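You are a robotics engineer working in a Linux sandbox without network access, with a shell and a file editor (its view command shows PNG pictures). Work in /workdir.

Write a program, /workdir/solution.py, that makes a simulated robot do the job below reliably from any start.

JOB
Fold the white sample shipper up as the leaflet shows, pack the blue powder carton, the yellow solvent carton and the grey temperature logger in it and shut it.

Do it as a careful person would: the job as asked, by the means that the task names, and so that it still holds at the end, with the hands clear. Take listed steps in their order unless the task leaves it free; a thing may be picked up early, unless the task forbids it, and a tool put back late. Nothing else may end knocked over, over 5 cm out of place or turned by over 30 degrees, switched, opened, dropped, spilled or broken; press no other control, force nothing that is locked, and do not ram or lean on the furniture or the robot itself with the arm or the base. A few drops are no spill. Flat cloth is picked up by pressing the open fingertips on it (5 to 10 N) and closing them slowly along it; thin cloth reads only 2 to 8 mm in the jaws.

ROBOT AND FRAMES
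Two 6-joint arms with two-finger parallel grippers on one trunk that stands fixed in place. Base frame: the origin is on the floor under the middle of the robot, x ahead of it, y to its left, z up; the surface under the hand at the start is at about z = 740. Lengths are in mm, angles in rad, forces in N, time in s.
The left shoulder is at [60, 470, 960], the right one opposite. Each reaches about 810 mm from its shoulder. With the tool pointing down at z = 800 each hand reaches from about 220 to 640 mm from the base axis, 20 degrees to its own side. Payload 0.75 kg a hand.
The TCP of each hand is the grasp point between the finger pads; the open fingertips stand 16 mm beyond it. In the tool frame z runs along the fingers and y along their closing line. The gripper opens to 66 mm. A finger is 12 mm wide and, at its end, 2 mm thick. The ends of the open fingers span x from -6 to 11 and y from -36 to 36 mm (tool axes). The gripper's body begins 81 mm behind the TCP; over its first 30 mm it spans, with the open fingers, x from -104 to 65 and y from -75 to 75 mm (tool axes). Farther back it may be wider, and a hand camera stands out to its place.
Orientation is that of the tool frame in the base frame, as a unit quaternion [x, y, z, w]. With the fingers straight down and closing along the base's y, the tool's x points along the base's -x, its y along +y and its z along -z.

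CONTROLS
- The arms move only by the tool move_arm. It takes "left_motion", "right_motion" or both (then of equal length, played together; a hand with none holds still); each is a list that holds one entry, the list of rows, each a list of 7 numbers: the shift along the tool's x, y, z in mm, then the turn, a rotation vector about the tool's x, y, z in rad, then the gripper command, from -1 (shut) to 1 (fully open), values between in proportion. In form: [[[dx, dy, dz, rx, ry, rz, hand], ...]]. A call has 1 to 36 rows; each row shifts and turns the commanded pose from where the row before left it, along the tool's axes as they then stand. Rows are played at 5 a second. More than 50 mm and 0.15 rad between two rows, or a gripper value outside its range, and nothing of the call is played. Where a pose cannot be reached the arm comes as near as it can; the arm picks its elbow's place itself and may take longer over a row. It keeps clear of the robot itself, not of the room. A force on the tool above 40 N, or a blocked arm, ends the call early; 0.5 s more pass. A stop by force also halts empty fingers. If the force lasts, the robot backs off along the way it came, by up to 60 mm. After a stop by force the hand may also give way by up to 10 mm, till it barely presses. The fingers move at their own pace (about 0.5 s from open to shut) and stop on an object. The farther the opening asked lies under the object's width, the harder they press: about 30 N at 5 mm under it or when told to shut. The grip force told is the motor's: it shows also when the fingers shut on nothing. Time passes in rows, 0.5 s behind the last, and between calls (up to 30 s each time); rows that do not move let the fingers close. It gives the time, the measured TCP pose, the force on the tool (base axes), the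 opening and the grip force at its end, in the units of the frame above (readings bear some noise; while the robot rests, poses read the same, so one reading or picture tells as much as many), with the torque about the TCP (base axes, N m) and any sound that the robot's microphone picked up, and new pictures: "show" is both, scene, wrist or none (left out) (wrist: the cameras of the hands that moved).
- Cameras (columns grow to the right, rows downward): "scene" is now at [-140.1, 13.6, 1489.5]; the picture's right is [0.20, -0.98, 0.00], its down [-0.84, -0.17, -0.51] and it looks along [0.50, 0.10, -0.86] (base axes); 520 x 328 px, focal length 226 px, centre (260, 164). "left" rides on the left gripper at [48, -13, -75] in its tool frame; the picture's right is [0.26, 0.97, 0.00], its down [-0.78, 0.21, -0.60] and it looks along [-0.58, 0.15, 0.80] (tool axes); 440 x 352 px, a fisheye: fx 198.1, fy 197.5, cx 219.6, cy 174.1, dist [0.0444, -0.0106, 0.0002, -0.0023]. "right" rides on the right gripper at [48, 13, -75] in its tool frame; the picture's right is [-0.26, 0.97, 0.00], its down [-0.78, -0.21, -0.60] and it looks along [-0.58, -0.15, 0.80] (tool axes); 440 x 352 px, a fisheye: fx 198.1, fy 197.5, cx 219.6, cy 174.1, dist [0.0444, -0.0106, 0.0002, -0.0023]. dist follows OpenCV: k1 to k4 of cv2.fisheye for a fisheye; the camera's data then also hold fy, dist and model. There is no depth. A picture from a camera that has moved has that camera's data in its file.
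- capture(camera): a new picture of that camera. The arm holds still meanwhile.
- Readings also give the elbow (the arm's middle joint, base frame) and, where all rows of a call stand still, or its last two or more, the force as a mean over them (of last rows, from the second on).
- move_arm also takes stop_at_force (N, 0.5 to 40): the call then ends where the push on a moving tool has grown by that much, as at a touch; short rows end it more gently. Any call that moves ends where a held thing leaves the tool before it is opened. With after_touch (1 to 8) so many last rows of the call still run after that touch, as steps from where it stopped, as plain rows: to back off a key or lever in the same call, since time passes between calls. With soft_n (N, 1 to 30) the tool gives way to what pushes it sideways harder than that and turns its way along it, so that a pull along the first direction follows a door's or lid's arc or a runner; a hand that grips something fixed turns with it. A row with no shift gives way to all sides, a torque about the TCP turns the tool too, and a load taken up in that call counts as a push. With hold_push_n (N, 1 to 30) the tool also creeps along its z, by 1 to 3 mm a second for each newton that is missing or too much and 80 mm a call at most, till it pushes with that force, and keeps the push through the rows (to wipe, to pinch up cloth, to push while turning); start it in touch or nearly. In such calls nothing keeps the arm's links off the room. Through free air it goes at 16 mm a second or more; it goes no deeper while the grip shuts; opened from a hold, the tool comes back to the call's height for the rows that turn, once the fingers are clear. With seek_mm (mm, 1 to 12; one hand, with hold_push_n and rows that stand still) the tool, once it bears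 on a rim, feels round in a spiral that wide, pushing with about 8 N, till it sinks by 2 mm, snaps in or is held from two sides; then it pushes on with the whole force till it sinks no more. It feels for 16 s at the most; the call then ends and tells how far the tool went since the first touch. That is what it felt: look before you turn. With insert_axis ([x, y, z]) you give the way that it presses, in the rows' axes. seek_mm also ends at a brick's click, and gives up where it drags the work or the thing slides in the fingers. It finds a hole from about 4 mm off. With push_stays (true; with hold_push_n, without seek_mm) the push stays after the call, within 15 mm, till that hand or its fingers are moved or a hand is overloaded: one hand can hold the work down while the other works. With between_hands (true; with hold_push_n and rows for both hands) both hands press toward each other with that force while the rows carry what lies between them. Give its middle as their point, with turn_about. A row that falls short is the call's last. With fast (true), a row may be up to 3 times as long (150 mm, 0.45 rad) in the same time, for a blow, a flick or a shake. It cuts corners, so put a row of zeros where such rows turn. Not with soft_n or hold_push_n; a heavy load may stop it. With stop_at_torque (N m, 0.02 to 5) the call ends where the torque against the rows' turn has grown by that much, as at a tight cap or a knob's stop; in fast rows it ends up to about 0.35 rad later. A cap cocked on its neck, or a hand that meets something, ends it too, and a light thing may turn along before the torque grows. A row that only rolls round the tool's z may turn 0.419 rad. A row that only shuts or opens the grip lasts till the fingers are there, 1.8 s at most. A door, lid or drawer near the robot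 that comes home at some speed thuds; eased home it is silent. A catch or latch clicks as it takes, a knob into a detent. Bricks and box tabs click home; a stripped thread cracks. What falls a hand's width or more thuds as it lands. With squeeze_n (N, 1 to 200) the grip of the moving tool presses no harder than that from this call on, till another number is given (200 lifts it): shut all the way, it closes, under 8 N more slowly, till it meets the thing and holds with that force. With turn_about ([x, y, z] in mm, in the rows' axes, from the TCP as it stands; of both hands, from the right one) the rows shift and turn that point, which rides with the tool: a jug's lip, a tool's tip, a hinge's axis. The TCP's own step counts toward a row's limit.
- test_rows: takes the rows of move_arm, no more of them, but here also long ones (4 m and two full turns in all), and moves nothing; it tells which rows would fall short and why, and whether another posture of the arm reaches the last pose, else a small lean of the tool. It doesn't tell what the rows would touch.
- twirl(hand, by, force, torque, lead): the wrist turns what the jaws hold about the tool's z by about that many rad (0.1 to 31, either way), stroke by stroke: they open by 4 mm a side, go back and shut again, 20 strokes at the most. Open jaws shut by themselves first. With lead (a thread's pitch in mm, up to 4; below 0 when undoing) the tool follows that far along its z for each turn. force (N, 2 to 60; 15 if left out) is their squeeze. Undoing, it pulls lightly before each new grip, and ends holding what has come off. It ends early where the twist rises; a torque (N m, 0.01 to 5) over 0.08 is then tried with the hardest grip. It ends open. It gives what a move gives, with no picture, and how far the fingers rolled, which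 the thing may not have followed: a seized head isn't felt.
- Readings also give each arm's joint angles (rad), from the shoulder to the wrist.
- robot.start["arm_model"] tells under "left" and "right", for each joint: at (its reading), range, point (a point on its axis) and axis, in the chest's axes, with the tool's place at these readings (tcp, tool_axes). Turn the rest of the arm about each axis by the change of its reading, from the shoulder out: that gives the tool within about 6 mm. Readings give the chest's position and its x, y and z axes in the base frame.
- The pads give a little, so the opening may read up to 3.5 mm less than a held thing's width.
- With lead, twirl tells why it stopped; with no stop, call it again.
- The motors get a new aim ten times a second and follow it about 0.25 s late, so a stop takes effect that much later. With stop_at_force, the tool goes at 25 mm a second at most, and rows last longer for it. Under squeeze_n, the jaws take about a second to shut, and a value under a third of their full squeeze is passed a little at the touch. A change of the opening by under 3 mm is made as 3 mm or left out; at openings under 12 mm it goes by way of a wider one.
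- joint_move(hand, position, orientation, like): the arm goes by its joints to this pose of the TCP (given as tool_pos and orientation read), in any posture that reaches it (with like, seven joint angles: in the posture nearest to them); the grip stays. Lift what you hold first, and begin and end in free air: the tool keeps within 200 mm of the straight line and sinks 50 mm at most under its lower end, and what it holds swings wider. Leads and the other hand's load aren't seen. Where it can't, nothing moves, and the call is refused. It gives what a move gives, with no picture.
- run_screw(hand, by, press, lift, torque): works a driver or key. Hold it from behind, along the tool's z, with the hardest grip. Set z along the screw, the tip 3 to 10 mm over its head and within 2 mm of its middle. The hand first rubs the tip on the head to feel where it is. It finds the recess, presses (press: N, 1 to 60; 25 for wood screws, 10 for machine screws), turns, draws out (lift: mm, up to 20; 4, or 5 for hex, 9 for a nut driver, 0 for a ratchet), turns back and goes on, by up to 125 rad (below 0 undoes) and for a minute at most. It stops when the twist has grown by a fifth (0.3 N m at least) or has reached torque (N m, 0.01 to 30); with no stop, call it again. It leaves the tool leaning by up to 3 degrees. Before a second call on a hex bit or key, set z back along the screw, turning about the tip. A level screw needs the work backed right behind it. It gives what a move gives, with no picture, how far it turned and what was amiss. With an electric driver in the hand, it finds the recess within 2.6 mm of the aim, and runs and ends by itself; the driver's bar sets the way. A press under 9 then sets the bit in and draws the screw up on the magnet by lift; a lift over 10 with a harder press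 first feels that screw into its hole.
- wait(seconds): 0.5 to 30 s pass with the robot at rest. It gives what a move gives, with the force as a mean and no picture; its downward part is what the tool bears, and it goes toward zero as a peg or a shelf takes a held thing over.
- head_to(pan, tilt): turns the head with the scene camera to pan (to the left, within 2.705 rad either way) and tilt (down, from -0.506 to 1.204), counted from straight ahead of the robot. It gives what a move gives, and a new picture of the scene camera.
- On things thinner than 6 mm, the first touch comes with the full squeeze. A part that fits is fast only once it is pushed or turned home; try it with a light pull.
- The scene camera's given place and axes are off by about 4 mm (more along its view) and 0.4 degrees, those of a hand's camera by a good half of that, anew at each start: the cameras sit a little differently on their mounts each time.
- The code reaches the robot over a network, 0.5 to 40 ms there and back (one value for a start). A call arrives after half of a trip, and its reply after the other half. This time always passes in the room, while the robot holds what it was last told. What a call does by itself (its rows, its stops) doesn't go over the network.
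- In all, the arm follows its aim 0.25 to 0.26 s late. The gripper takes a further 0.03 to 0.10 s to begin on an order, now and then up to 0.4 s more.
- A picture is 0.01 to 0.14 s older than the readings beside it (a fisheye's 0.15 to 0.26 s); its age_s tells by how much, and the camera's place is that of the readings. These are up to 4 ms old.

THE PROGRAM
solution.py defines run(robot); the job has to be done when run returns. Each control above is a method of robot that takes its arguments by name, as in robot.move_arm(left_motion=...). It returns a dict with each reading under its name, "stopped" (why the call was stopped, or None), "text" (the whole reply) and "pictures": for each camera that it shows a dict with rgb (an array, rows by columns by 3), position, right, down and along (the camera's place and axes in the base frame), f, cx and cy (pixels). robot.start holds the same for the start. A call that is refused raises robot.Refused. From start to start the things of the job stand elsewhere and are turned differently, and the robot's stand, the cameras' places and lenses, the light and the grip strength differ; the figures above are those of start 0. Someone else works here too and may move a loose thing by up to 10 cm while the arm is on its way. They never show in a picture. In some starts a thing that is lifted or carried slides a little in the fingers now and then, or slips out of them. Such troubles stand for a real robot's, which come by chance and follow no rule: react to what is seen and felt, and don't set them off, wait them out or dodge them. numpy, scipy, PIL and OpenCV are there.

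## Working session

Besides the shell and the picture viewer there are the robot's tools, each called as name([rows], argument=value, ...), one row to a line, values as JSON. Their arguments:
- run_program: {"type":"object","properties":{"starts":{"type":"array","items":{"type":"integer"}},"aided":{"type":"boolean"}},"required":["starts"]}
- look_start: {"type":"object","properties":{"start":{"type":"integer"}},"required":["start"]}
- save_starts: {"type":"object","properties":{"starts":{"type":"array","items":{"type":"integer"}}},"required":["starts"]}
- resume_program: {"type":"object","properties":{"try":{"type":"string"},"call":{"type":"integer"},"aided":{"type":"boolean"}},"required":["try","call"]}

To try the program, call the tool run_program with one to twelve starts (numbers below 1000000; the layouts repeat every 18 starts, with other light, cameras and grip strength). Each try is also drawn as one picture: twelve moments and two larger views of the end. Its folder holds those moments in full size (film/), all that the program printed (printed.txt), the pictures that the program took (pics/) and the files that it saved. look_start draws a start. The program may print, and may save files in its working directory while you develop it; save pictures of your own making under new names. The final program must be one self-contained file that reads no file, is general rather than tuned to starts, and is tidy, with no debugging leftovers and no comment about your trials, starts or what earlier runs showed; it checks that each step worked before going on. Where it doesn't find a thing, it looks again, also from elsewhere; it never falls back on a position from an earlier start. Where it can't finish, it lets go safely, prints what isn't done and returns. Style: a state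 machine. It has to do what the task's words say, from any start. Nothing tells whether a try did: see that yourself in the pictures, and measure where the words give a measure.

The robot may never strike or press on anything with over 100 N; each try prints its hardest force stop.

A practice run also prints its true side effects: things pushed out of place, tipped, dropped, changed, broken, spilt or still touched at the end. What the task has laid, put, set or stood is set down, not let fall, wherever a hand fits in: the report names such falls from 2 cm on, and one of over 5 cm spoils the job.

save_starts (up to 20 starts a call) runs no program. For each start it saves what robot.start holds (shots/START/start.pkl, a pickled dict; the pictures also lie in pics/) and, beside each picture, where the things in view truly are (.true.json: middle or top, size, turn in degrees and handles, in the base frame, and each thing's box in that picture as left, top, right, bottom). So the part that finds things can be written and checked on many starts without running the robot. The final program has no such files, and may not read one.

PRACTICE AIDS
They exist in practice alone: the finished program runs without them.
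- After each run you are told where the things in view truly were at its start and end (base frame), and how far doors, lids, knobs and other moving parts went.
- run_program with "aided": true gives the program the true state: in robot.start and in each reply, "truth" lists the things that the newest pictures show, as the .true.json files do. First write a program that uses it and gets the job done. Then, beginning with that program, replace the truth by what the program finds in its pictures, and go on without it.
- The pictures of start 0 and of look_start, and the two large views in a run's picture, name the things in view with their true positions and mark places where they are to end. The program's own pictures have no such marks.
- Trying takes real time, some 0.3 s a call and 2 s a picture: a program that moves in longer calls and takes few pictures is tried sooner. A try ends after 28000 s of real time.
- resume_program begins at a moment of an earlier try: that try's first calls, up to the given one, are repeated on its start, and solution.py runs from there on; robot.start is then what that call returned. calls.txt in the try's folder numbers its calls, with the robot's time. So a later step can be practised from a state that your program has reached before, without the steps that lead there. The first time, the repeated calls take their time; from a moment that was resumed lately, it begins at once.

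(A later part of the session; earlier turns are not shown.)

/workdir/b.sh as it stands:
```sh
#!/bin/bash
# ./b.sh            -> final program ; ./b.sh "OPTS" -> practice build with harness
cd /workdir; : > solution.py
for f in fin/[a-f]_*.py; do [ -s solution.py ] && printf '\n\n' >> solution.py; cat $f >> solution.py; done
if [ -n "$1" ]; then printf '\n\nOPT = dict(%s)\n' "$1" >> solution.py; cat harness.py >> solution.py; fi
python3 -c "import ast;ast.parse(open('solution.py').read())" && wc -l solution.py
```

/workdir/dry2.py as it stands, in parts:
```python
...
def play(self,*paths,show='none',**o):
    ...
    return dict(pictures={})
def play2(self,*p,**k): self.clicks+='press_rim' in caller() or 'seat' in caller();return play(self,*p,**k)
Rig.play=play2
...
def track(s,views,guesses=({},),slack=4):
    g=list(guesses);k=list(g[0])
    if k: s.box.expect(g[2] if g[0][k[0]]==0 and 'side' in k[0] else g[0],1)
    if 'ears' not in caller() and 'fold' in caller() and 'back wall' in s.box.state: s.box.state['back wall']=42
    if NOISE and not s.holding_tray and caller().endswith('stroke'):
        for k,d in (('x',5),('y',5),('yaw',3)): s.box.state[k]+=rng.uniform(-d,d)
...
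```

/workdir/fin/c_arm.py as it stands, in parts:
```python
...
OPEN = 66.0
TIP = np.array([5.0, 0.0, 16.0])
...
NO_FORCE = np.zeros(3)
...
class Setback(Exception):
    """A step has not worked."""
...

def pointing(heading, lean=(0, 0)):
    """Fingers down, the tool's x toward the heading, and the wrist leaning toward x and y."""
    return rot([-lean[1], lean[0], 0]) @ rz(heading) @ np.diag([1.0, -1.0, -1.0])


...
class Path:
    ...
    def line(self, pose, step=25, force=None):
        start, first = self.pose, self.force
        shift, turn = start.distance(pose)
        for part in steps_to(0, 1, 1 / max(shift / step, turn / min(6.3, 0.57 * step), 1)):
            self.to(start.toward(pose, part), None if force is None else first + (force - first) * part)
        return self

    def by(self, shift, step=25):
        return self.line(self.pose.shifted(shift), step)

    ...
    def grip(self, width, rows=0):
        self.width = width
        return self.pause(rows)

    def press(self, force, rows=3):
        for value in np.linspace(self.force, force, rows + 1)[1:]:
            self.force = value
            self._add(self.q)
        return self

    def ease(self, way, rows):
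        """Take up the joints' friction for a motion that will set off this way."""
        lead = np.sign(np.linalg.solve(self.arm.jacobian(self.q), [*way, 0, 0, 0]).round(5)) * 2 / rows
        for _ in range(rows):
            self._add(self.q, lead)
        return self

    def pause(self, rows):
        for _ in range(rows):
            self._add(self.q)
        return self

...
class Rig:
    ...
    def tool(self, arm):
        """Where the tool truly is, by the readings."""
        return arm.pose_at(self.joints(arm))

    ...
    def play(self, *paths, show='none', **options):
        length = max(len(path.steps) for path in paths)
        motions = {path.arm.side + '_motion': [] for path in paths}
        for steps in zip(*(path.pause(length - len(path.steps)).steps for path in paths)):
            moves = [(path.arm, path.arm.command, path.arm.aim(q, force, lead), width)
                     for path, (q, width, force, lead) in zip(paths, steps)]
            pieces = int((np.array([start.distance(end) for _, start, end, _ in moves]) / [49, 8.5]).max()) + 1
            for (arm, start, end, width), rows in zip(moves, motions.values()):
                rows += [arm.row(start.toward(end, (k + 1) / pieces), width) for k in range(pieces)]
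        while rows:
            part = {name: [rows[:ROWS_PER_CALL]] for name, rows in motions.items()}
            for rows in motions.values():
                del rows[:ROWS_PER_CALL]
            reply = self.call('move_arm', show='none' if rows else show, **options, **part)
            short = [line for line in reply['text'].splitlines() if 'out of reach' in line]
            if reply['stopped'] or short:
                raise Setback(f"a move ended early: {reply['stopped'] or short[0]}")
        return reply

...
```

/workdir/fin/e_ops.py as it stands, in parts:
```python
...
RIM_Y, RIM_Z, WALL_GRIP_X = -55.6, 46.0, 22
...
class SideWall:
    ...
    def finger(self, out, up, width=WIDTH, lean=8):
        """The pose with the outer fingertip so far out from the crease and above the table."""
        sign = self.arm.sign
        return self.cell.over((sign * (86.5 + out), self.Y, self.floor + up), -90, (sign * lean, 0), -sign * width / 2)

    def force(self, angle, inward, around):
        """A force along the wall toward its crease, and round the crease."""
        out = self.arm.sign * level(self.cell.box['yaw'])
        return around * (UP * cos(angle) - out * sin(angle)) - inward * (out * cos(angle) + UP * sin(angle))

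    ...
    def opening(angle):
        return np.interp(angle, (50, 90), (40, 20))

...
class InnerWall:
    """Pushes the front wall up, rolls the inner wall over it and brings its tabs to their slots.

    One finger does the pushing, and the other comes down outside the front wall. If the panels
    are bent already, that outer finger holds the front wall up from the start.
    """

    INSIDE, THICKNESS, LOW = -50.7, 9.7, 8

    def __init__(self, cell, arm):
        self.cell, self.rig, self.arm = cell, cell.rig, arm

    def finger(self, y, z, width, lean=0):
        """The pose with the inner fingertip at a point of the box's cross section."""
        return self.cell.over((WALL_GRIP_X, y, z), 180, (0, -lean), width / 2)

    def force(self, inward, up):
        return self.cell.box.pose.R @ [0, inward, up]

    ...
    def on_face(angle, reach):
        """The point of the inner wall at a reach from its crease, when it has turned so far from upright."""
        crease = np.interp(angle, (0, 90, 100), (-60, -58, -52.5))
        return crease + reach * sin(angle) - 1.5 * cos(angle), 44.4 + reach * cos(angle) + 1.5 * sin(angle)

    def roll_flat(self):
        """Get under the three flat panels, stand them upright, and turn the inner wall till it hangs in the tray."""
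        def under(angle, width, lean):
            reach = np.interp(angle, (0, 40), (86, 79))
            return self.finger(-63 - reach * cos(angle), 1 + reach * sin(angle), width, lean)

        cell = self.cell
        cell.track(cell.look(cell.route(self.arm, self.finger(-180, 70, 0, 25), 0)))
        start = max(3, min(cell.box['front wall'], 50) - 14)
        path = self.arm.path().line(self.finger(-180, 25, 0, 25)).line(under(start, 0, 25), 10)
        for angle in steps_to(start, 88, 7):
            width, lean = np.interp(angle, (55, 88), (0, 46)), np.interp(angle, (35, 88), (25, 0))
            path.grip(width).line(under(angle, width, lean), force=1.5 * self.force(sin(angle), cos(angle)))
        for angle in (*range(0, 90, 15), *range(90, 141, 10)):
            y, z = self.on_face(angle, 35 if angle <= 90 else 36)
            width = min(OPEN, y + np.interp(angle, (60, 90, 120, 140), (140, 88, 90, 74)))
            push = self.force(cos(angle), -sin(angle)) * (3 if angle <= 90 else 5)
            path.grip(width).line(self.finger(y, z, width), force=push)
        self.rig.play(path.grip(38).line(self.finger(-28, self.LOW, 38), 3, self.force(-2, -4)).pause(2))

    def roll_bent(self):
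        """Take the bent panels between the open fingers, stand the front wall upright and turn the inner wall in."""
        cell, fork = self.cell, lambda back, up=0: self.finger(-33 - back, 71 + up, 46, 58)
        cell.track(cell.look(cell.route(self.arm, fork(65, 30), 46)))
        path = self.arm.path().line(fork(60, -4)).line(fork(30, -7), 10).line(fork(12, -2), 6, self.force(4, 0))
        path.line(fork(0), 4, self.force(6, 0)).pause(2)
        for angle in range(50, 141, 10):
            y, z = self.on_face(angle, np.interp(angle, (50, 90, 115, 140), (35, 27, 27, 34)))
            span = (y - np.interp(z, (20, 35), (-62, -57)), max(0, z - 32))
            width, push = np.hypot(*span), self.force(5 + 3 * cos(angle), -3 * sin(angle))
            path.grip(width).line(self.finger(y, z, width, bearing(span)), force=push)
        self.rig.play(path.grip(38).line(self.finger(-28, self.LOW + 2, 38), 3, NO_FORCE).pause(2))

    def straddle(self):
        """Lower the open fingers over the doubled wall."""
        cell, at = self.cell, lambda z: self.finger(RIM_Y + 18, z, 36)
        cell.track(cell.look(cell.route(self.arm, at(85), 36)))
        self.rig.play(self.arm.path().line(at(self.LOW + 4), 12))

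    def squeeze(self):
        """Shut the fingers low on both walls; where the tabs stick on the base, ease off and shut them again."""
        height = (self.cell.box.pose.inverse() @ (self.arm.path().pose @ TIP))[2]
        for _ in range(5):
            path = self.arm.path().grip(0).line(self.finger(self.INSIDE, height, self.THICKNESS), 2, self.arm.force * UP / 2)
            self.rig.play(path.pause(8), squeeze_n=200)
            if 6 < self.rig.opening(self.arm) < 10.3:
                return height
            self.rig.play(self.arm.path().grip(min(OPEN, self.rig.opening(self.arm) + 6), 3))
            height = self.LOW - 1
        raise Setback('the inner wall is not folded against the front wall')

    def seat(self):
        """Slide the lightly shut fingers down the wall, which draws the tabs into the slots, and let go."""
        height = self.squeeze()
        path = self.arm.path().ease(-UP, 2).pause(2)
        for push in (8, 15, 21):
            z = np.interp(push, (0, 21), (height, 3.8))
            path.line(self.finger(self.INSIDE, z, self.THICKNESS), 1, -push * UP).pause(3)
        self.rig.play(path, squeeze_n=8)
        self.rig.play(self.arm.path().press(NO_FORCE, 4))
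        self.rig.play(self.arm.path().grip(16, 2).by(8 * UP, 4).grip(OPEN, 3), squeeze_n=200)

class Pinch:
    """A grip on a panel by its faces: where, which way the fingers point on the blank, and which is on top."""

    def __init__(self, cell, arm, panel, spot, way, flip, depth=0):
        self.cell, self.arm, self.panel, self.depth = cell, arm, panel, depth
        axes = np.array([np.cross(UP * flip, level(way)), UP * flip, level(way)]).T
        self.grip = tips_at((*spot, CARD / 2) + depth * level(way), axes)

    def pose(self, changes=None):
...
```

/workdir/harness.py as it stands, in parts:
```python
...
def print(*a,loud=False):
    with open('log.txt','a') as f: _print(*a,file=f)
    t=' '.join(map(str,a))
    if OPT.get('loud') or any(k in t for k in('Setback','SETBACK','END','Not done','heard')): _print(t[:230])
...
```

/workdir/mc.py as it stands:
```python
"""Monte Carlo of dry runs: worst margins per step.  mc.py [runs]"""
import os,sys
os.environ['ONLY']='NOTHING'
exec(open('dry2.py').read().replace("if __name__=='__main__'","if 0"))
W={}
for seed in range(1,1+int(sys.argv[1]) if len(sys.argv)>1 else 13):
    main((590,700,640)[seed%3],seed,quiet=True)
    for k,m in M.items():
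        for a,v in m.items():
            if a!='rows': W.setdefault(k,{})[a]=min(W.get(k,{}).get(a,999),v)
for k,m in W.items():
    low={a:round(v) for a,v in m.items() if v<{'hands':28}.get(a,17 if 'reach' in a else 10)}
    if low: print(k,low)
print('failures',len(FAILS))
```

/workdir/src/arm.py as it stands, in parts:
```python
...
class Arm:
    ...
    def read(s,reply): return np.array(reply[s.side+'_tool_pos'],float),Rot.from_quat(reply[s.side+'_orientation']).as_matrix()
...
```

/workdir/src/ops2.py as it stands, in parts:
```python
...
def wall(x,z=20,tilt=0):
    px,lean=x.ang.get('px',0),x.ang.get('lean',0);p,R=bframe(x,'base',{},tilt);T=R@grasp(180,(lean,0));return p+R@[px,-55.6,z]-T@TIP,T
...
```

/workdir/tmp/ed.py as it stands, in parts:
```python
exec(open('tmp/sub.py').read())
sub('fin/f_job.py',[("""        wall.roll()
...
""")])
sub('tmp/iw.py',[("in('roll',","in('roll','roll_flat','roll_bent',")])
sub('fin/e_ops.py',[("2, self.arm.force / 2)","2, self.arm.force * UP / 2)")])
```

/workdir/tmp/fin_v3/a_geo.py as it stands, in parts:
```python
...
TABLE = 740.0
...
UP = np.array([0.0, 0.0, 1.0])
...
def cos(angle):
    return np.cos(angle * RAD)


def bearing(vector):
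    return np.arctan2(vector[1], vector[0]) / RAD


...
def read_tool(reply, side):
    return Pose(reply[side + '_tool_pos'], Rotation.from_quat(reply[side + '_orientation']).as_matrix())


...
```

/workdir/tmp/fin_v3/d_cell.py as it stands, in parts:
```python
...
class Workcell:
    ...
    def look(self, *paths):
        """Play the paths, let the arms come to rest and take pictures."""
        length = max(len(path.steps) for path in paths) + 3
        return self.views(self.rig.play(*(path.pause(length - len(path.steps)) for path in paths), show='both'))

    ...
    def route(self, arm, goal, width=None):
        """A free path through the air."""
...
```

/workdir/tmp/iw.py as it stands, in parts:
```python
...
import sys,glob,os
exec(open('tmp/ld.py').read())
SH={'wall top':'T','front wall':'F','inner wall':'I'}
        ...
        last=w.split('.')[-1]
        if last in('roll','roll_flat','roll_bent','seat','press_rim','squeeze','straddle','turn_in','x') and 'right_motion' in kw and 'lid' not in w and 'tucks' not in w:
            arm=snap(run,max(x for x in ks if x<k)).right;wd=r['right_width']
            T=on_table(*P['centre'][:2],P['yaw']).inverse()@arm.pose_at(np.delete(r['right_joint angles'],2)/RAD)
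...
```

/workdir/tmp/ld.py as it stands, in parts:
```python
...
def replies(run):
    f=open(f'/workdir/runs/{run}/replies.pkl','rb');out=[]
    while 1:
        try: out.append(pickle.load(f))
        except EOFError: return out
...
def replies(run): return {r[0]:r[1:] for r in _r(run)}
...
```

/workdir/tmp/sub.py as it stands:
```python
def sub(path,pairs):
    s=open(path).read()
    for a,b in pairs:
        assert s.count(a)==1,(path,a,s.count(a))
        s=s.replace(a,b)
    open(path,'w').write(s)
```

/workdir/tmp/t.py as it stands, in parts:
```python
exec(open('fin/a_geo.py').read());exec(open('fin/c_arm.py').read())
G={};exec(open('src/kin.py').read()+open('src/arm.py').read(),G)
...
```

```bash
cd /workdir && grep "==" runs/070_start164/log.txt | tail -9; grep "==" runs/070_start165/log.txt | sed -n 9,18p; cat > tmp/e.py <<'E'
exec(open('tmp/sub.py').read())
s=open('fin/e_ops.py').read()
a=s.index("    def roll_bent(self):");b=s.index("class Pinch:")
s=s[:a]+'''    def roll_bent(self):
        """Take the bent panels between the open fingers, stand the front wall upright and turn the inner wall in."""
        cell, fork = self.cell, lambda back, up=0: self.finger(-33 - back, 71 + up, 46, 58)
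        cell.track(cell.look(cell.route(self.arm, fork(65, 30), 46)))
        path = self.arm.path().line(fork(60, -4)).line(fork(30, -7), 10).line(fork(12, -2), 6, self.force(4, 0))
        path.line(fork(0), 4, self.force(6, 0)).pause(2)
        for angle in (*range(50, 121, 10), *range(125, 166, 5)):
            y, z = self.on_face(angle, np.interp(angle, (50, 90, 120, 165), (35, 27, 25, 33)))
            span = (y - np.interp(z, (20, 35), (-62, -57)), max(0, z - 32))
            width, push = np.hypot(*span), self.force(np.interp(angle, (120, 165), (5, 3)) + 3 * cos(angle), -3)
            path.grip(width).line(self.finger(y, z, width, bearing(span)), force=push)
        self.rig.play(path.pause(2))

    def straddle(self):
        """Lower the open fingers over the doubled wall."""
        cell, at = self.cell, lambda z: self.finger(RIM_Y + 18, z, 36)
        cell.track(cell.look(cell.route(self.arm, at(85), 36)))
        self.rig.play(self.arm.path().line(at(self.LOW + 3), 12))

    def excess(self):
        """How far the fingertips stand above the height at which they best shut the walls."""
        return (self.rig.tool(self.arm) @ TIP)[2] - TABLE - self.LOW

    def sink(self):
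        """A fingertip lags as it rubs down the wall, so bring it to its height by the readings."""
        for _ in range(2):
            if self.excess() > 1.5:
                self.rig.play(self.arm.path().by(-self.excess() * UP, 2).pause(2))

    def squeeze(self):
        """Shut the fingers low on both walls; where they ride up, ease off and shut them again."""
        for _ in range(3):
            self.sink()
            height = (self.arm.path().pose @ TIP)[2] - TABLE
            path = self.arm.path().grip(0).line(self.finger(self.INSIDE, height, self.THICKNESS), 2, self.arm.force * UP / 2)
            self.rig.play(path.pause(8), squeeze_n=200)
            if 6 < self.rig.opening(self.arm) < 10.3:
                return height
            self.rig.play(self.arm.path().grip(min(OPEN, self.rig.opening(self.arm) + 6), 3))
            if self.excess() < -4:
                break
        raise Setback('the inner wall is not folded against the front wall')

    def draw_down(self):
        """Slide the lightly shut fingers down the wall, which draws the tabs into the slots."""
        height = self.squeeze()
        path = self.arm.path().ease(-UP, 2).pause(2)
        for push in (8, 15, 21):
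            z = np.interp(push, (0, 21), (height, 3.8))
            path.line(self.finger(self.INSIDE, z, self.THICKNESS), 1, -push * UP).pause(3)
        self.rig.play(path, squeeze_n=8)
        self.rig.play(self.arm.path().press(NO_FORCE, 4))
        self.rig.play(self.arm.path().grip(16, 2).line(self.finger(self.INSIDE + 3, self.LOW + 2, 16), 4), squeeze_n=200)

    def seat(self):
        """Draw the inner wall down till the tabs click, twice at the most, and let go."""
        self.draw_down()
        if not self.rig.clicks:
            self.draw_down()
        self.rig.play(self.arm.path().grip(OPEN, 3))


'''+s[b:]
open('fin/e_ops.py','w').write(s)
sub('fin/e_ops.py',[("-50.7, 9.7, 8","-50.7, 9.7, 11"),("self.finger(-28, self.LOW, 38), 3, self.force(-2, -4)","self.finger(-29, self.LOW + 2, 37), 3, self.force(-2, -4)"),("path.grip(38).line(self.finger(-29","path.grip(37).line(self.finger(-29")])
sub('tmp/iw.py',[("'turn_in','x'","'turn_in','sink','draw_down'")])
E
python3 tmp/e.py; sed -i "s/'seat' in caller()/'seat' in caller()/" dry2.py; ./b.sh && python3 mc.py 2
```

```text
== 58 SIDES t=166 real=130
== 100 FRONT_EARS t=297 real=237
== 132 BACK_EARS t=394 real=299
== 154 FRONT_WALL t=472 real=352
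== 188 FRONT_WALL t=575 real=435
== 214 FRONT_WALL t=648 real=495
== 235 FRONT_WALL t=716 real=551
== 261 FRONT_WALL t=790 real=611
== 276 FRONT_WALL t=843 real=652
== 102 FRONT_EARS t=309 real=233
== 129 BACK_EARS t=399 real=288
== 151 FRONT_WALL t=477 real=349
== 175 FRONT_WALL t=560 real=414
== 201 FRONT_WALL t=632 real=470
== 216 FRONT_WALL t=684 real=510
== 242 FRONT_WALL t=757 real=568
== 268 FRONT_WALL t=831 real=625
== 290 FRONT_WALL t=906 real=680
== 306 FRONT_WALL t=965 real=718
2083 solution.py
front_wall.seat.draw_down {'rfing': 7}
lid.fold {'lbox': 9}
shut.tuck_in {'lbox': -11}
shut.lift_off {'lbox': -10}
failures 0
```

```bash
cd /workdir && ./b.sh "stop='LOCK', resume='070_start164/snap188', setbacks=0, show=['roll_bent'], split=3"
```

```text
2209 solution.py
```

resume_program(try="070_start164", call=188, aided=true)

```text
start 164: the program ran to its end; ended at 599 s after 18 calls; force stops 0; side effects: shipper is still touched; shipper front is still touched; shipper inner is still touched; picture: runs/071_start164/film.png
truly, at the start (base frame, mm): white sample shipper middle [431.0, 125.0, 741.0], turned -23.0 degrees; blue powder carton middle [351.0, -355.0, 755.0], turned -36.0 degrees; white sample shipper inside top [432.0, 127.0, 743.0], turned -23.0 degrees; yellow solvent carton middle [403.0, -133.0, 755.0], turned 165.0 degrees; grey temperature logger middle [309.0, -78.0, 749.0], turned -129.0 degrees; white sample shipper left front ear middle [300.0, 91.0, 741.0], turned to -0.0 degrees (shut 90.0, open 0.0); white sample shipper left side middle [332.0, 167.0, 741.0], turned to 0.0 degrees (shut 90.0, open 0.0); white sample shipper front wall middle [400.0, 51.0, 741.0], turned to -0.0 degrees (shut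 90.0, open 0.0); white sample shipper wall top middle [390.0, 28.0, 741.0], turned to -0.0 degrees (shut 90.0, open 0.0); white sample shipper inner wall middle [381.0, 5.0, 741.0], turned to 0.0 degrees (shut 90.0, open 0.0); white sample shipper left back ear middle [363.0, 241.0, 741.0], turned to 0.0 degrees (shut 90.0, open 0.0); white sample shipper back wall middle [463.0, 200.0, 741.0], turned to -0.0 degrees (shut 90.0, open 0.0); white sample shipper right front ear middle [499.0, 7.0, 741.0], turned to -0.0 degrees (shut 90.0, open 0.0); white sample shipper right side middle [531.0, 83.0, 741.0], turned to 0.0 degrees (shut 90.0, open 0.0); white sample shipper left lid wing middle [403.0, 310.0, 741.0], turned to 0.0 degrees (shut 90.0, open 0.0); white sample shipper lid middle [492.0, 269.0, 741.0], turned to -0.0 degrees (shut 90.0, open 0.0)
truly, at the end (base frame, mm): white sample shipper middle [378.0, 45.0, 741.0], turned 0.0 degrees; blue powder carton middle [351.0, -355.0, 755.0], turned -36.0 degrees; white sample shipper inside top [378.0, 47.0, 743.0], turned 0.0 degrees; yellow solvent carton middle [317.0, -244.0, 755.0], turned 180.0 degrees; grey temperature logger middle [407.0, -243.0, 749.0], turned -180.0 degrees; white sample shipper back wall middle [379.0, 126.0, 742.0], turned to 0.4 degrees (shut 90.0, open 0.0); white sample shipper wall top middle [378.0, -11.0, 786.0], turned to 56.6 degrees (shut 90.0, open 0.0); white sample shipper inner wall middle [378.0, 7.0, 773.0], turned to 77.5 degrees (shut 90.0, open 0.0); white sample shipper front wall middle [378.0, -14.0, 763.0], turned to 90.1 degrees (shut 90.0, open 0.0); white sample shipper right front ear middle [439.0, -10.0, 765.0], turned to 92.6 degrees (shut 90.0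, open 0.0); white sample shipper left back ear middle [316.0, 103.0, 763.0], turned to 86.0 degrees (shut 90.0, open 0.0); white sample shipper right back ear middle [442.0, 102.0, 765.0], turned to 86.9 degrees (shut 90.0, open 0.0); white sample shipper right side middle [466.0, 45.0, 763.0], turned to 85.8 degrees (shut 90.0, open 0.0); white sample shipper left front ear middle [318.0, -10.0, 763.0], turned to 89.7 degrees (shut 90.0, open 0.0); white sample shipper lid middle [379.0, 202.0, 742.0], turned to -0.2 degrees (shut 90.0, open 0.0); white sample shipper left side middle [291.0, 46.0, 763.0], turned to 89.1 degrees (shut 90.0, open 0.0)
truly, parts that move: white sample shipper left front ear turns from 90 (shut) to 0 (open) degrees: -0 at the start, -39.6 to 150.8 on the way, 89.7 at the end; white sample shipper left side turns from 90 (shut) to 0 (open) degrees: 0 at the start, 0 to 149.2 on the way, 89.1 at the end; white sample shipper front wall turns from 90 (shut) to 0 (open) degrees: -0 at the start, -3.2 to 90.7 on the way, 90.1 at the end; white sample shipper wall top turns from 90 (shut) to 0 (open) degrees: -0 at the start, -0.3 to 96.5 on the way, 56.6 at the end; white sample shipper inner wall turns from 90 (shut) to 0 (open) degrees: 0 at the start, 0 to 127.5 on the way, 77.5 at the end; white sample shipper left back ear turns from 90 (shut) to 0 (open) degrees: 0 at the start, -39.5 to 150.5 on the way, 86 at the end; white sample shipper back wall turns from 90 (shut) to 0 (open) degrees: -0 at the start, -3 to 2.4 on the way, 0.4 at the end; white sample shipper right front ear turns from 90 (shut) to 0 (open) degrees: -0 at the start, -24.5 to 150.9 on the way, 92.6 at the end
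206 SETBACK [('front_wall', 1825), ('roll_bent', 1386), ('play', 1000)]
END t=599 real=347 at 378 45 0 err -6 -0 -1 LBE86(+0) IW78(-2) RFE93(-5) LS89(-1) WT57(-14) FW90(-41) LFE90(-2) RBE87(+0) RS86(-1)
```

```bash
cd /workdir && N=40 python3 tmp/iw.py '071*' | sed 's/ | /\n   /g'
```

```text
start164 191ro (-369,225)(-412,210) w46.1 F50 T46 I71
   192ro (-276,212)(-312,185) w46.1 F50 T46 I71
   193ro (-195,189)(-224,154) w46.1 F50 T46 I71
   194ro (-130,145)(-156,106) w46.1 F50 T46 I71
   195ro (-98,101)(-123,62) w46.1 F50 T46 I71
   196ro (-98,100)(-122,61) w46.1 F50 T46 I71
   197ro (-87,65)(-111,26) w46.1 F50 T46 I71
   198ro (-64,63)(-88,24) w46.1 F50 T46 I71
   199ro (-49,67)(-74,27) w46.3 F64 T46 I70
   200ro (-38,70)(-62,30) w46.3 F88 T46 I69
   201ro (-35,69)(-60,30) w46.8 F91 T46 I69 up1
   202ro (-35,59)(-60,27) w40.3 F91 T46 I69 up1
   203ro (-32,51)(-60,27) w37.0 F91 T46 I69
   204ro (-34,44)(-60,28) w30.5 F91 T46 I69 up1
   205ro (-30,36)(-60,27) w30.7 F91 T52 I72 up1
   206ro (-33,32)(-61,26) w28.3 F90 T57 I78 STOP
```

```bash
cd /workdir && cat > tmp/d3.py <<'E'
exec(open('tmp/ld.py').read())
R=replies('071_start164')
for k in range(203,207):
    r=R[k][3];print(k,r['left_tool_pos'],r['left_contact_force'],r['right_contact_force'],r['right_width'],r['right_finger_force'],[round((x[6]+1)*33,1) for x in R[k][2]['right_motion'][0]])
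print(R[206][3]['text'][:400])
R=replies('070_start164')
for k in (222,223,224,225,226):
    r=R[k][3];print(k,R[k][1],r['left_tool_pos'],r['left_contact_force'],r['right_width'],r['right_finger_force'])
E
python3 tmp/d3.py
```

```text
203 [366.1, 105.7, 753.5] [-4.5, 3.0, 23.4] [1.1, -6.7, -5.7] 37.0 2.3 [40.0, 36.5, 36.5]
204 [366.0, 105.9, 753.5] [-3.9, 5.1, 25.1] [-9.6, -14.9, 1.7] 30.5 2.0 [33.0, 33.0, 29.5]
205 [366.0, 105.9, 753.5] [-3.0, 3.7, 25.2] [-11.1, -18.2, 2.3] 30.7 3.0 [29.5, 32.1, 32.1]
206 [366.7, 105.9, 754.1] [-0.5, 1.6, 3.0] [8.6, 8.7, 0.1] 28.3 1.2 [29.6, 29.6, 27.5]
time_s: 599.4
left_tool_pos: [366.7, 105.9, 754.1]
left_orientation: [-0.441, 0.838, -0.284, -0.149]
left_contact_force: [-0.5, 1.6, 3.0]
left_wrist_torque: [0.06, -0.08, -0.01]
left_width: 0.0
left_finger_force: 20.9
left_joint angles: [0.67, 0.642, 0.0, 1.922, 1.332, 0.511, 0.456]
left_elbow: [238.1, 329.1, 1163.9]
right_tool_pos: [401.8, -1.2, 782.9]
right_orientation: [0.003, 0.993, 0.117, 0.0
222 front_wall.hold_down [367.6, 83.8, 753.8] [-1.9, 2.7, 25.0] 0.0 23.8
223 front_wall.roll_bent [367.7, 83.7, 753.7] [-2.0, 2.2, 25.6] 45.8 0.0
224 front_wall.roll_bent [368.4, 84.0, 754.2] [-1.3, 2.4, 5.2] 29.3 1.2
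225 recover.let_go.regain [368.6, 83.7, 754.5] [-0.7, 0.3, 0.9] 66.0 0.1
226 let_go.regain.settle [368.6, 83.7, 754.5] [-0.1, 0.3, 1.5] 66.0 0.0
```

```bash
cd /workdir && cat > tmp/e.py <<'E'
exec(open('tmp/sub.py').read())
sub('fin/c_arm.py',[('''def pointing(heading''','''class Slip(Setback):
    """The robot has stopped because something left the fingers."""


def pointing(heading'''),
("""            if reply['stopped'] or short:
""","""            if 'left the tool' in (reply['stopped'] or ''):
                for arm in self.arms:
                    arm.command = read_tool(reply, arm.side)
                raise Slip('something has left the fingers')
            if reply['stopped'] or short:
""")])
sub('fin/e_ops.py',[("""        path.line(fork(0), 4, self.force(6, 0)).pause(2)
""","""        self.rig.play(path.line(fork(0), 4, self.force(6, 0)).pause(2))
"""),
("""            path.grip(width).line(self.finger(y, z, width, bearing(span)), force=push)
        self.rig.play(path.pause(2))
""","""            path = self.arm.path().grip(width).line(self.finger(y, z, width, bearing(span)), force=push)
            with contextlib.suppress(Slip):
                self.rig.play(path, cell.left.path())
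""")])
E
python3 tmp/e.py; ./b.sh "stop='LOCK', resume='070_start164/snap188', setbacks=0"
```

```text
2218 solution.py
```

resume_program(try="070_start164", call=188, aided=true)

```text
start 164: the program ran to its end; ended at 655 s after 38 calls; force stops 0; side effects: none; picture: runs/072_start164/film.png
truly, at the start (base frame, mm): white sample shipper middle [431.0, 125.0, 741.0], turned -23.0 degrees; blue powder carton middle [351.0, -355.0, 755.0], turned -36.0 degrees; white sample shipper inside top [432.0, 127.0, 743.0], turned -23.0 degrees; yellow solvent carton middle [403.0, -133.0, 755.0], turned 165.0 degrees; grey temperature logger middle [309.0, -78.0, 749.0], turned -129.0 degrees; white sample shipper left front ear middle [300.0, 91.0, 741.0], turned to -0.0 degrees (shut 90.0, open 0.0); white sample shipper left side middle [332.0, 167.0, 741.0], turned to 0.0 degrees (shut 90.0, open 0.0); white sample shipper front wall middle [400.0, 51.0, 741.0], turned to -0.0 degrees (shut 90.0, open 0.0); white sample shipper wall top middle [390.0, 28.0, 741.0], turned to -0.0 degrees (shut 90.0, open 0.0); white sample shipper inner wall middle [381.0, 5.0, 741.0], turned to 0.0 degrees (shut 90.0, open 0.0); white sample shipper left back ear middle [363.0, 241.0, 741.0], turned to 0.0 degrees (shut 90.0, open 0.0); white sample shipper back wall middle [463.0, 200.0, 741.0], turned to -0.0 degrees (shut 90.0, open 0.0); white sample shipper right front ear middle [499.0, 7.0, 741.0], turned to -0.0 degrees (shut 90.0, open 0.0); white sample shipper right side middle [531.0, 83.0, 741.0], turned to 0.0 degrees (shut 90.0, open 0.0); white sample shipper left lid wing middle [403.0, 310.0, 741.0], turned to 0.0 degrees (shut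 90.0, open 0.0); white sample shipper lid middle [492.0, 269.0, 741.0], turned to -0.0 degrees (shut 90.0, open 0.0)
truly, at the end (base frame, mm): white sample shipper middle [378.0, 47.0, 741.0], turned -1.0 degrees; blue powder carton middle [351.0, -355.0, 755.0], turned -36.0 degrees; white sample shipper inside top [378.0, 48.0, 743.0], turned -1.0 degrees; yellow solvent carton middle [317.0, -244.0, 755.0], turned 180.0 degrees; grey temperature logger middle [407.0, -243.0, 749.0], turned -180.0 degrees; white sample shipper lid flap middle [380.0, 274.0, 742.0], turned to 0.5 degrees (shut 90.0, open 0.0); white sample shipper left lid wing middle [281.0, 207.0, 742.0], turned to 0.9 degrees (shut 90.0, open 0.0); white sample shipper lid middle [379.0, 203.0, 742.0], turned to -0.1 degrees (shut 90.0, open 0.0); white sample shipper right lid wing middle [477.0, 205.0, 742.0], turned to 0.6 degrees (shut 90.0, open 0.0); white sample shipper left back ear middle [316.0, 105.0, 763.0], turned to 86.0 degrees (shut 90.0, open 0.0); white sample shipper back wall middle [378.0, 127.0, 742.0], turned to 0.1 degrees (shut 90.0, open 0.0); white sample shipper right back ear middle [441.0, 103.0, 764.0], turned to 86.9 degrees (shut 90.0, open 0.0)
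truly, parts that move: white sample shipper left front ear turns from 90 (shut) to 0 (open) degrees: -0 at the start, -0 to 93 on the way, 89.6 at the end; white sample shipper left side turns from 90 (shut) to 0 (open) degrees: 0 at the start, 0 to 89.3 on the way, 88.9 at the end; white sample shipper front wall turns from 90 (shut) to 0 (open) degrees: -0 at the start, -0 to 90.7 on the way, 89.6 at the end; white sample shipper wall top turns from 90 (shut) to 0 (open) degrees: -0 at the start, -0 to 75.3 on the way, 74.4 at the end; white sample shipper inner wall turns from 90 (shut) to 0 (open) degrees: 0 at the start, 0 to 111.3 on the way, 104.3 at the end; white sample shipper left back ear turns from 90 (shut) to 0 (open) degrees: 0 at the start, 0 to 86 on the way, 86 at the end; white sample shipper back wall turns from 90 (shut) to 0 (open) degrees: -0 at the start, -0 to 1.6 on the way, 0.1 at the end; white sample shipper right front ear turns from 90 (shut) to 0 (open) degrees: -0 at the start, -0 to 93.2 on the way, 89.5 at the end
END t=655 real=47 at 378 47 -1 err -7 -1 0 LBE86(-0) IW104(-7) RFE90(-0) LS89(+0) WT74(+8) FW90(+0) LFE90(-1) RBE87(+1) RS88(+1)
```

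```bash
cd /workdir && A=6 N=40 python3 tmp/iw.py '072*' | sed 's/ | /\n   /g'
```

```text
start164 197ro (-35,41)(-60,27) w28.6 F91 T49 I71 up1
   198ro (-30,37)(-61,28) w32.4 F91 T50 I72 up1
   199ro (-31,32)(-60,27) w29.3 F91 T54 I76 up1
   200ro (-34,28)(-61,27) w26.2 F91 T59 I81 up1
   201ro (-35,26)(-62,26) w27.1 F89 T58 I82
   202ro (-35,24)(-62,24) w27.1 F90 T60 I83
   203ro (-35,21)(-62,21) w26.9 F89 T61 I85
   204ro (-35,21)(-62,21) w26.9 F88 T62 I85
   205ro (-36,20)(-63,20) w26.9 F88 T62 I86
   206ro (-38,17)(-63,17) w25.0 F88 T64 I90
   207ro (-39,14)(-64,14) w25.0 F88 T65 I93
   208ro (-41,13)(-63,13) w22.3 F88 T65 I96
   209ro (-44,12)(-63,12) w19.7 F89 T66 I98
   210sq (-52,13)(-60,13) w8.2 F90 T69 I111
   211dr (-52,2)(-61,2) w9.1 F90 T73 I108
   212dr (-53,3)(-62,3) w9.1 F90 T73 I108
   213dr (-51,13)(-68,13) w16.3 F90 T72 I106
   214si (-52,7)(-69,7) w16.3 F90 T74 I106
   215sq (-53,8)(-61,8) w8.2 F90 T74 I106
   216dr (-51,3)(-60,3) w8.9 F90 T75 I105
   217dr (-52,3)(-61,3) w8.9 F90 T75 I105
   218dr (-48,15)(-64,15) w15.8 F90 T74 I104
   219se (-24,15)(-90,14) w66.0 F90 T74 I104
```

```bash
cd /workdir && ./b.sh "stop='LID', resume='070_start164/snap188', setbacks=0"
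```

```text
2218 solution.py
```

resume_program(try="070_start164", call=188, aided=true)

```text
start 164: the program ran to its end; ended at 696 s after 62 calls; force stops 1, the hardest at 40 N; side effects: shipper is still touched; shipper front is still touched; shipper roll is still touched; picture: runs/073_start164/film.png
truly, at the start (base frame, mm): white sample shipper middle [431.0, 125.0, 741.0], turned -23.0 degrees; blue powder carton middle [351.0, -355.0, 755.0], turned -36.0 degrees; white sample shipper inside top [432.0, 127.0, 743.0], turned -23.0 degrees; yellow solvent carton middle [403.0, -133.0, 755.0], turned 165.0 degrees; grey temperature logger middle [309.0, -78.0, 749.0], turned -129.0 degrees; white sample shipper left front ear middle [300.0, 91.0, 741.0], turned to -0.0 degrees (shut 90.0, open 0.0); white sample shipper left side middle [332.0, 167.0, 741.0], turned to 0.0 degrees (shut 90.0, open 0.0); white sample shipper front wall middle [400.0, 51.0, 741.0], turned to -0.0 degrees (shut 90.0, open 0.0); white sample shipper wall top middle [390.0, 28.0, 741.0], turned to -0.0 degrees (shut 90.0, open 0.0); white sample shipper inner wall middle [381.0, 5.0, 741.0], turned to 0.0 degrees (shut 90.0, open 0.0); white sample shipper left back ear middle [363.0, 241.0, 741.0], turned to 0.0 degrees (shut 90.0, open 0.0); white sample shipper back wall middle [463.0, 200.0, 741.0], turned to -0.0 degrees (shut 90.0, open 0.0); white sample shipper right front ear middle [499.0, 7.0, 741.0], turned to -0.0 degrees (shut 90.0, open 0.0); white sample shipper right side middle [531.0, 83.0, 741.0], turned to 0.0 degrees (shut 90.0, open 0.0); white sample shipper left lid wing middle [403.0, 310.0, 741.0], turned to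 0.0 degrees (shut 90.0, open 0.0); white sample shipper lid middle [492.0, 269.0, 741.0], turned to -0.0 degrees (shut 90.0, open 0.0)
truly, at the end (base frame, mm): white sample shipper middle [385.0, 51.0, 741.0], turned 3.0 degrees; blue powder carton middle [351.0, -355.0, 755.0], turned -36.0 degrees; white sample shipper inside top [385.0, 53.0, 743.0], turned 3.0 degrees; yellow solvent carton middle [317.0, -244.0, 755.0], turned 180.0 degrees; grey temperature logger middle [407.0, -243.0, 749.0], turned -180.0 degrees; white sample shipper back wall middle [380.0, 132.0, 742.0], turned to 0.4 degrees (shut 90.0, open 0.0); white sample shipper wall top middle [388.0, -5.0, 787.0], turned to 48.4 degrees (shut 90.0, open 0.0); white sample shipper inner wall middle [387.0, 17.0, 779.0], turned to 68.4 degrees (shut 90.0, open 0.0); white sample shipper right front ear middle [449.0, 0.0, 765.0], turned to 92.3 degrees (shut 90.0, open 0.0); white sample shipper front wall middle [388.0, -8.0, 763.0], turned to 90.6 degrees (shut 90.0, open 0.0); white sample shipper left back ear middle [319.0, 105.0, 764.0], turned to 86.0 degrees (shut 90.0, open 0.0); white sample shipper right back ear middle [445.0, 112.0, 765.0], turned to 86.9 degrees (shut 90.0, open 0.0); white sample shipper right side middle [473.0, 56.0, 763.0], turned to 85.8 degrees (shut 90.0, open 0.0); white sample shipper left front ear middle [328.0, -7.0, 764.0], turned to 92.3 degrees (shut 90.0, open 0.0); white sample shipper lid middle [375.0, 207.0, 742.0], turned to -0.2 degrees (shut 90.0, open 0.0); white sample shipper left side middle [298.0, 46.0, 763.0], turned to 88.2 degrees (shut 90.0, open 0.0)
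truly, parts that move: white sample shipper left front ear turns from 90 (shut) to 0 (open) degrees: -0 at the start, -0 to 100.2 on the way, 92.3 at the end; white sample shipper left side turns from 90 (shut) to 0 (open) degrees: 0 at the start, 0 to 89.3 on the way, 88.2 at the end; white sample shipper front wall turns from 90 (shut) to 0 (open) degrees: -0 at the start, -0 to 91 on the way, 90.6 at the end; white sample shipper wall top turns from 90 (shut) to 0 (open) degrees: -0 at the start, -0 to 71.4 on the way, 48.4 at the end; white sample shipper inner wall turns from 90 (shut) to 0 (open) degrees: 0 at the start, 0 to 110.9 on the way, 68.4 at the end; white sample shipper left back ear turns from 90 (shut) to 0 (open) degrees: 0 at the start, 0 to 86 on the way, 86 at the end; white sample shipper back wall turns from 90 (shut) to 0 (open) degrees: -0 at the start, -0 to 6.4 on the way, 0.4 at the end; white sample shipper right front ear turns from 90 (shut) to 0 (open) degrees: -0 at the start, -0 to 98.7 on the way, 92.3 at the end
250 SETBACK [('front_wall', 1837), ('seat', 1440), ('draw_down', 1429), ('squeeze', 1416)]
END t=696 real=70 at 385 51 3 err -9 -3 -2 LBE86(+0) IW68(+5) RFE93(-4) LS88(-1) WT48(-3) FW91(-39) LFE93(-4) RBE87(+0) RS86(+0)
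```

```bash
cd /workdir && A=19 N=40 python3 tmp/iw.py '073*' | sed 's/ | /\n   /g';  ./b.sh "stop='LID', resume='070_start164/snap154', setbacks=0"
```

```text
start164 210si (-44,9)(-62,9) w18.2 F89 T70 I97
   211sq (-52,9)(-60,9) w8.4 F90 T69 I111
   212dr (-52,8)(-62,8) w9.1 F90 T70 I110
   213dr (-51,12)(-61,12) w9.1 F90 T70 I110 up2
   214dr (-46,24)(-61,24) w14.6 F89 T67 I103 up4
   215si (-47,16)(-62,16) w14.9 F89 T69 I101
   216si (-48,11)(-62,11) w14.6 F89 T71 I101
   217sq (-52,11)(-61,10) w8.4 F90 T71 I109
   218dr (-52,11)(-61,11) w9.1 F90 T71 I109
   219dr (-51,12)(-60,12) w9.1 F90 T71 I109 up1
   220dr (-44,28)(-60,27) w16.3 F90 T70 I109 up1
   221se (-19,32)(-85,30) w66.0 F54 T48 I71
   231ro (-94,112)(-117,72) w46.1 F52 T48 I71
   232ro (-34,86)(-58,46) w46.6 F91 T48 I69
   233ro (-34,85)(-57,47) w44.2 F91 T48 I69
   234ro (-32,78)(-58,47) w40.8 F91 T48 I69
   235ro (-30,73)(-57,47) w37.4 F91 T48 I69
   236ro (-30,67)(-58,46) w34.3 F91 T48 I69
   237ro (-33,61)(-59,46) w30.0 F91 T48 I68
   238ro (-28,56)(-58,46) w31.9 F91 T48 I68
   239ro (-29,51)(-59,45) w30.0 F91 T48 I68
   240ro (-31,48)(-59,46) w27.8 F91 T48 I68
   241ro (-31,47)(-59,46) w27.8 F91 T48 I68
   242ro (-31,45)(-59,44) w27.8 F91 T48 I68
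   243ro (-31,45)(-59,44) w28.1 F91 T48 I68
   244ro (-32,45)(-60,44) w28.1 F91 T48 I68
   245ro (-32,45)(-59,44) w27.6 F91 T48 I68
   246ro (-32,46)(-59,45) w27.6 F91 T48 I68
   247ro (-35,45)(-59,44) w24.5 F91 T48 I68
   248ro (-36,45)(-58,45) w22.1 F91 T48 I68
   249ro (-38,45)(-59,44) w20.2 F91 T48 I68
   250si (-40,46)(-59,45) w19.4 F91 T48 I68 STOP
2218 solution.py
```

resume_program(try="070_start164", call=154, aided=true)

```text
start 164: the program ran to its end; ended at 537 s after 20 calls; force stops 0; side effects: none; picture: runs/074_start164/film.png
truly, at the start (base frame, mm): white sample shipper middle [431.0, 125.0, 741.0], turned -23.0 degrees; blue powder carton middle [351.0, -355.0, 755.0], turned -36.0 degrees; white sample shipper inside top [432.0, 127.0, 743.0], turned -23.0 degrees; yellow solvent carton middle [403.0, -133.0, 755.0], turned 165.0 degrees; grey temperature logger middle [309.0, -78.0, 749.0], turned -129.0 degrees; white sample shipper left front ear middle [300.0, 91.0, 741.0], turned to -0.0 degrees (shut 90.0, open 0.0); white sample shipper left side middle [332.0, 167.0, 741.0], turned to 0.0 degrees (shut 90.0, open 0.0); white sample shipper front wall middle [400.0, 51.0, 741.0], turned to -0.0 degrees (shut 90.0, open 0.0); white sample shipper wall top middle [390.0, 28.0, 741.0], turned to -0.0 degrees (shut 90.0, open 0.0); white sample shipper inner wall middle [381.0, 5.0, 741.0], turned to 0.0 degrees (shut 90.0, open 0.0); white sample shipper left back ear middle [363.0, 241.0, 741.0], turned to 0.0 degrees (shut 90.0, open 0.0); white sample shipper back wall middle [463.0, 200.0, 741.0], turned to -0.0 degrees (shut 90.0, open 0.0); white sample shipper right front ear middle [499.0,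 7.0, 741.0], turned to -0.0 degrees (shut 90.0, open 0.0); white sample shipper right side middle [531.0, 83.0, 741.0], turned to 0.0 degrees (shut 90.0, open 0.0); white sample shipper left lid wing middle [403.0, 310.0, 741.0], turned to 0.0 degrees (shut 90.0, open 0.0); white sample shipper lid middle [492.0, 269.0, 741.0], turned to -0.0 degrees (shut 90.0, open 0.0)
truly, at the end (base frame, mm): white sample shipper middle [388.0, 33.0, 741.0], turned 1.0 degrees; blue powder carton middle [351.0, -355.0, 755.0], turned -36.0 degrees; white sample shipper inside top [388.0, 35.0, 743.0], turned 1.0 degrees; yellow solvent carton middle [317.0, -244.0, 755.0], turned 180.0 degrees; grey temperature logger middle [407.0, -243.0, 749.0], turned -180.0 degrees; white sample shipper lid flap middle [383.0, 260.0, 742.0], turned to 0.6 degrees (shut 90.0, open 0.0); white sample shipper left lid wing middle [287.0, 190.0, 742.0], turned to 1.0 degrees (shut 90.0, open 0.0); white sample shipper lid middle [385.0, 189.0, 742.0], turned to -0.1 degrees (shut 90.0, open 0.0); white sample shipper right lid wing middle [482.0, 194.0, 742.0], turned to 0.6 degrees (shut 90.0, open 0.0); white sample shipper left back ear middle [325.0, 89.0, 763.0], turned to 86.1 degrees (shut 90.0, open 0.0); white sample shipper back wall middle [387.0, 114.0, 742.0], turned to 0.1 degrees (shut 90.0, open 0.0)
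truly, parts that move: white sample shipper left front ear turns from 90 (shut) to 0 (open) degrees: -0 at the start, -39.6 to 150.8 on the way, 89.5 at the end; white sample shipper left side turns from 90 (shut) to 0 (open) degrees: 0 at the start, 0 to 149.2 on the way, 89.5 at the end; white sample shipper front wall turns from 90 (shut) to 0 (open) degrees: -0 at the start, -3.2 to 90 on the way, 89.4 at the end; white sample shipper wall top turns from 90 (shut) to 0 (open) degrees: -0 at the start, -0.3 to 97.5 on the way, 79.8 at the end; white sample shipper inner wall turns from 90 (shut) to 0 (open) degrees: 0 at the start, 0 to 110 on the way, 99.1 at the end; white sample shipper left back ear turns from 90 (shut) to 0 (open) degrees: 0 at the start, -39.5 to 150.5 on the way, 86.1 at the end; white sample shipper back wall turns from 90 (shut) to 0 (open) degrees: -0 at the start, -3 to 1.7 on the way, 0.1 at the end; white sample shipper right front ear turns from 90 (shut) to 0 (open) degrees: -0 at the start, -24.5 to 150.9 on the way, 89.5 at the end
169 seat.draw_down heard: click, click
END t=537 real=238 at 388 33 1 err -5 -3 -0 LBE86(+0) IW99(-2) RFE90(-0) LS90(-0) WT80(+2) FW89(+1) LFE90(-0) RBE87(+0) RS89(+0)
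```

```bash
cd /workdir && N=40 python3 tmp/iw.py '074*' | sed 's/ | /\n   /g'
```

```text
start164 166ro (-177,69)(-177,69) w0.0 F20 T1 I0
   167ro (-30,11)(-68,11) w37.7 F88 T98 I48
   168sq (-52,14)(-60,14) w8.2 F90 T70 I110
   169dr (-52,2)(-61,2) w9.1 F90 T80 I100!!
   170dr (-52,2)(-61,2) w9.1 F90 T80 I100
   171dr (-49,12)(-65,12) w16.1 F89 T80 I99
   172se (-25,13)(-91,13) w66.0 F89 T80 I99
```

```bash
cd /workdir && A=3 N=17 python3 tmp/iw.py '073*' | sed 's/ | /\n   /g'; cat > tmp/d3.py <<'E'
exec(open('tmp/ld.py').read())
R=replies('073_start164')
for k in range(196,210):
    r=R[k][3];print(k,r['left_contact_force'],r['right_contact_force'],r['right_width'],r['right_finger_force'],[round((x[6]+1)*33,1) for x in R[k][2]['right_motion'][0]],(r['stopped'] or '')[:50])
E
python3 tmp/d3.py
```

```text
start164 194ro (-33,57)(-60,26) w40.3 F91 T46 I69
   195ro (-33,51)(-60,27) w36.7 F91 T46 I69
   196ro (-34,46)(-61,27) w33.4 F91 T46 I69 up1
   197ro (-34,42)(-61,28) w29.8 F90 T49 I71 up1
   198ro (-28,37)(-60,27) w33.6 F91 T49 I71 up1
   199ro (-33,31)(-61,27) w28.1 F89 T56 I77 up1 STOP
   200ro (-29,43)(-58,41) w28.1 F91 T52 I77 up7
   201ro (-30,40)(-58,40) w28.1 F91 T54 I77 up6
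   202ro (-30,34)(-59,34) w28.3 F91 T55 I77 up3
   203ro (-33,33)(-60,32) w27.6 F90 T56 I78 up3 STOP
   204ro (-33,31)(-61,30) w27.8 F89 T57 I79 up2
   205ro (-36,29)(-64,29) w27.6 F86 T57 I83
   206ro (-37,29)(-62,29) w25.2 F88 T58 I84
   207ro (-38,29)(-61,28) w23.0 F90 T59 I85
   208ro (-41,29)(-61,28) w20.6 F89 T61 I88 up1 STOP
   209ro (-42,27)(-61,27) w19.0 F90 T63 I91
   210si (-44,9)(-62,9) w18.2 F89 T70 I97
196 [-2.1, 2.6, 25.5] [-6.5, -13.9, 2.9] 33.4 1.8 [33.0, 33.0] 
197 [-2.1, 2.1, 25.2] [-7.3, -15.7, 1.5] 29.8 2.1 [29.5, 29.5] 
198 [-2.0, 2.3, 23.6] [-10.1, -18.5, 0.9] 33.6 2.5 [32.1, 32.1] 
199 [0.7, 1.2, 3.3] [-4.6, -5.8, 0.1] 28.1 1.3 [29.6, 29.6] stopped in row 2 (right hand): the held thing left
200 [-5.8, 7.2, 23.0] [-12.6, -23.0, 0.6] 28.1 2.6 [27.5, 27.5] 
201 [-5.0, 6.3, 21.9] [-11.9, -21.7, 2.3] 28.1 1.9 [28.0] 
202 [-3.2, 5.8, 19.5] [1.7, -2.6, 2.7] 28.3 3.1 [28.2] 
203 [0.5, 1.5, 2.8] [6.9, 8.5, -0.1] 27.6 2.0 [28.2] stopped in row 1 (right hand): the held thing left
204 [-1.6, 2.2, 18.5] [9.2, 9.6, -0.1] 27.8 1.8 [27.8] 
205 [-1.0, 3.8, 21.3] [-0.4, -4.2, -0.2] 27.6 1.2 [27.2] 
206 [-1.2, 2.9, 19.5] [8.2, 9.1, -2.8] 25.2 2.0 [26.0] 
207 [-1.2, 2.7, 18.7] [13.9, 17.0, -2.1] 23.0 3.1 [24.1] 
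208 [-0.1, 1.8, 3.9] [-8.0, -12.2, 0.8] 20.6 1.8 [21.9] stopped in row 1 (right hand): the held thing left
209 [0.1, -0.4, 14.4] [11.9, 13.4, -0.4] 19.0 3.7 [19.5] 
```

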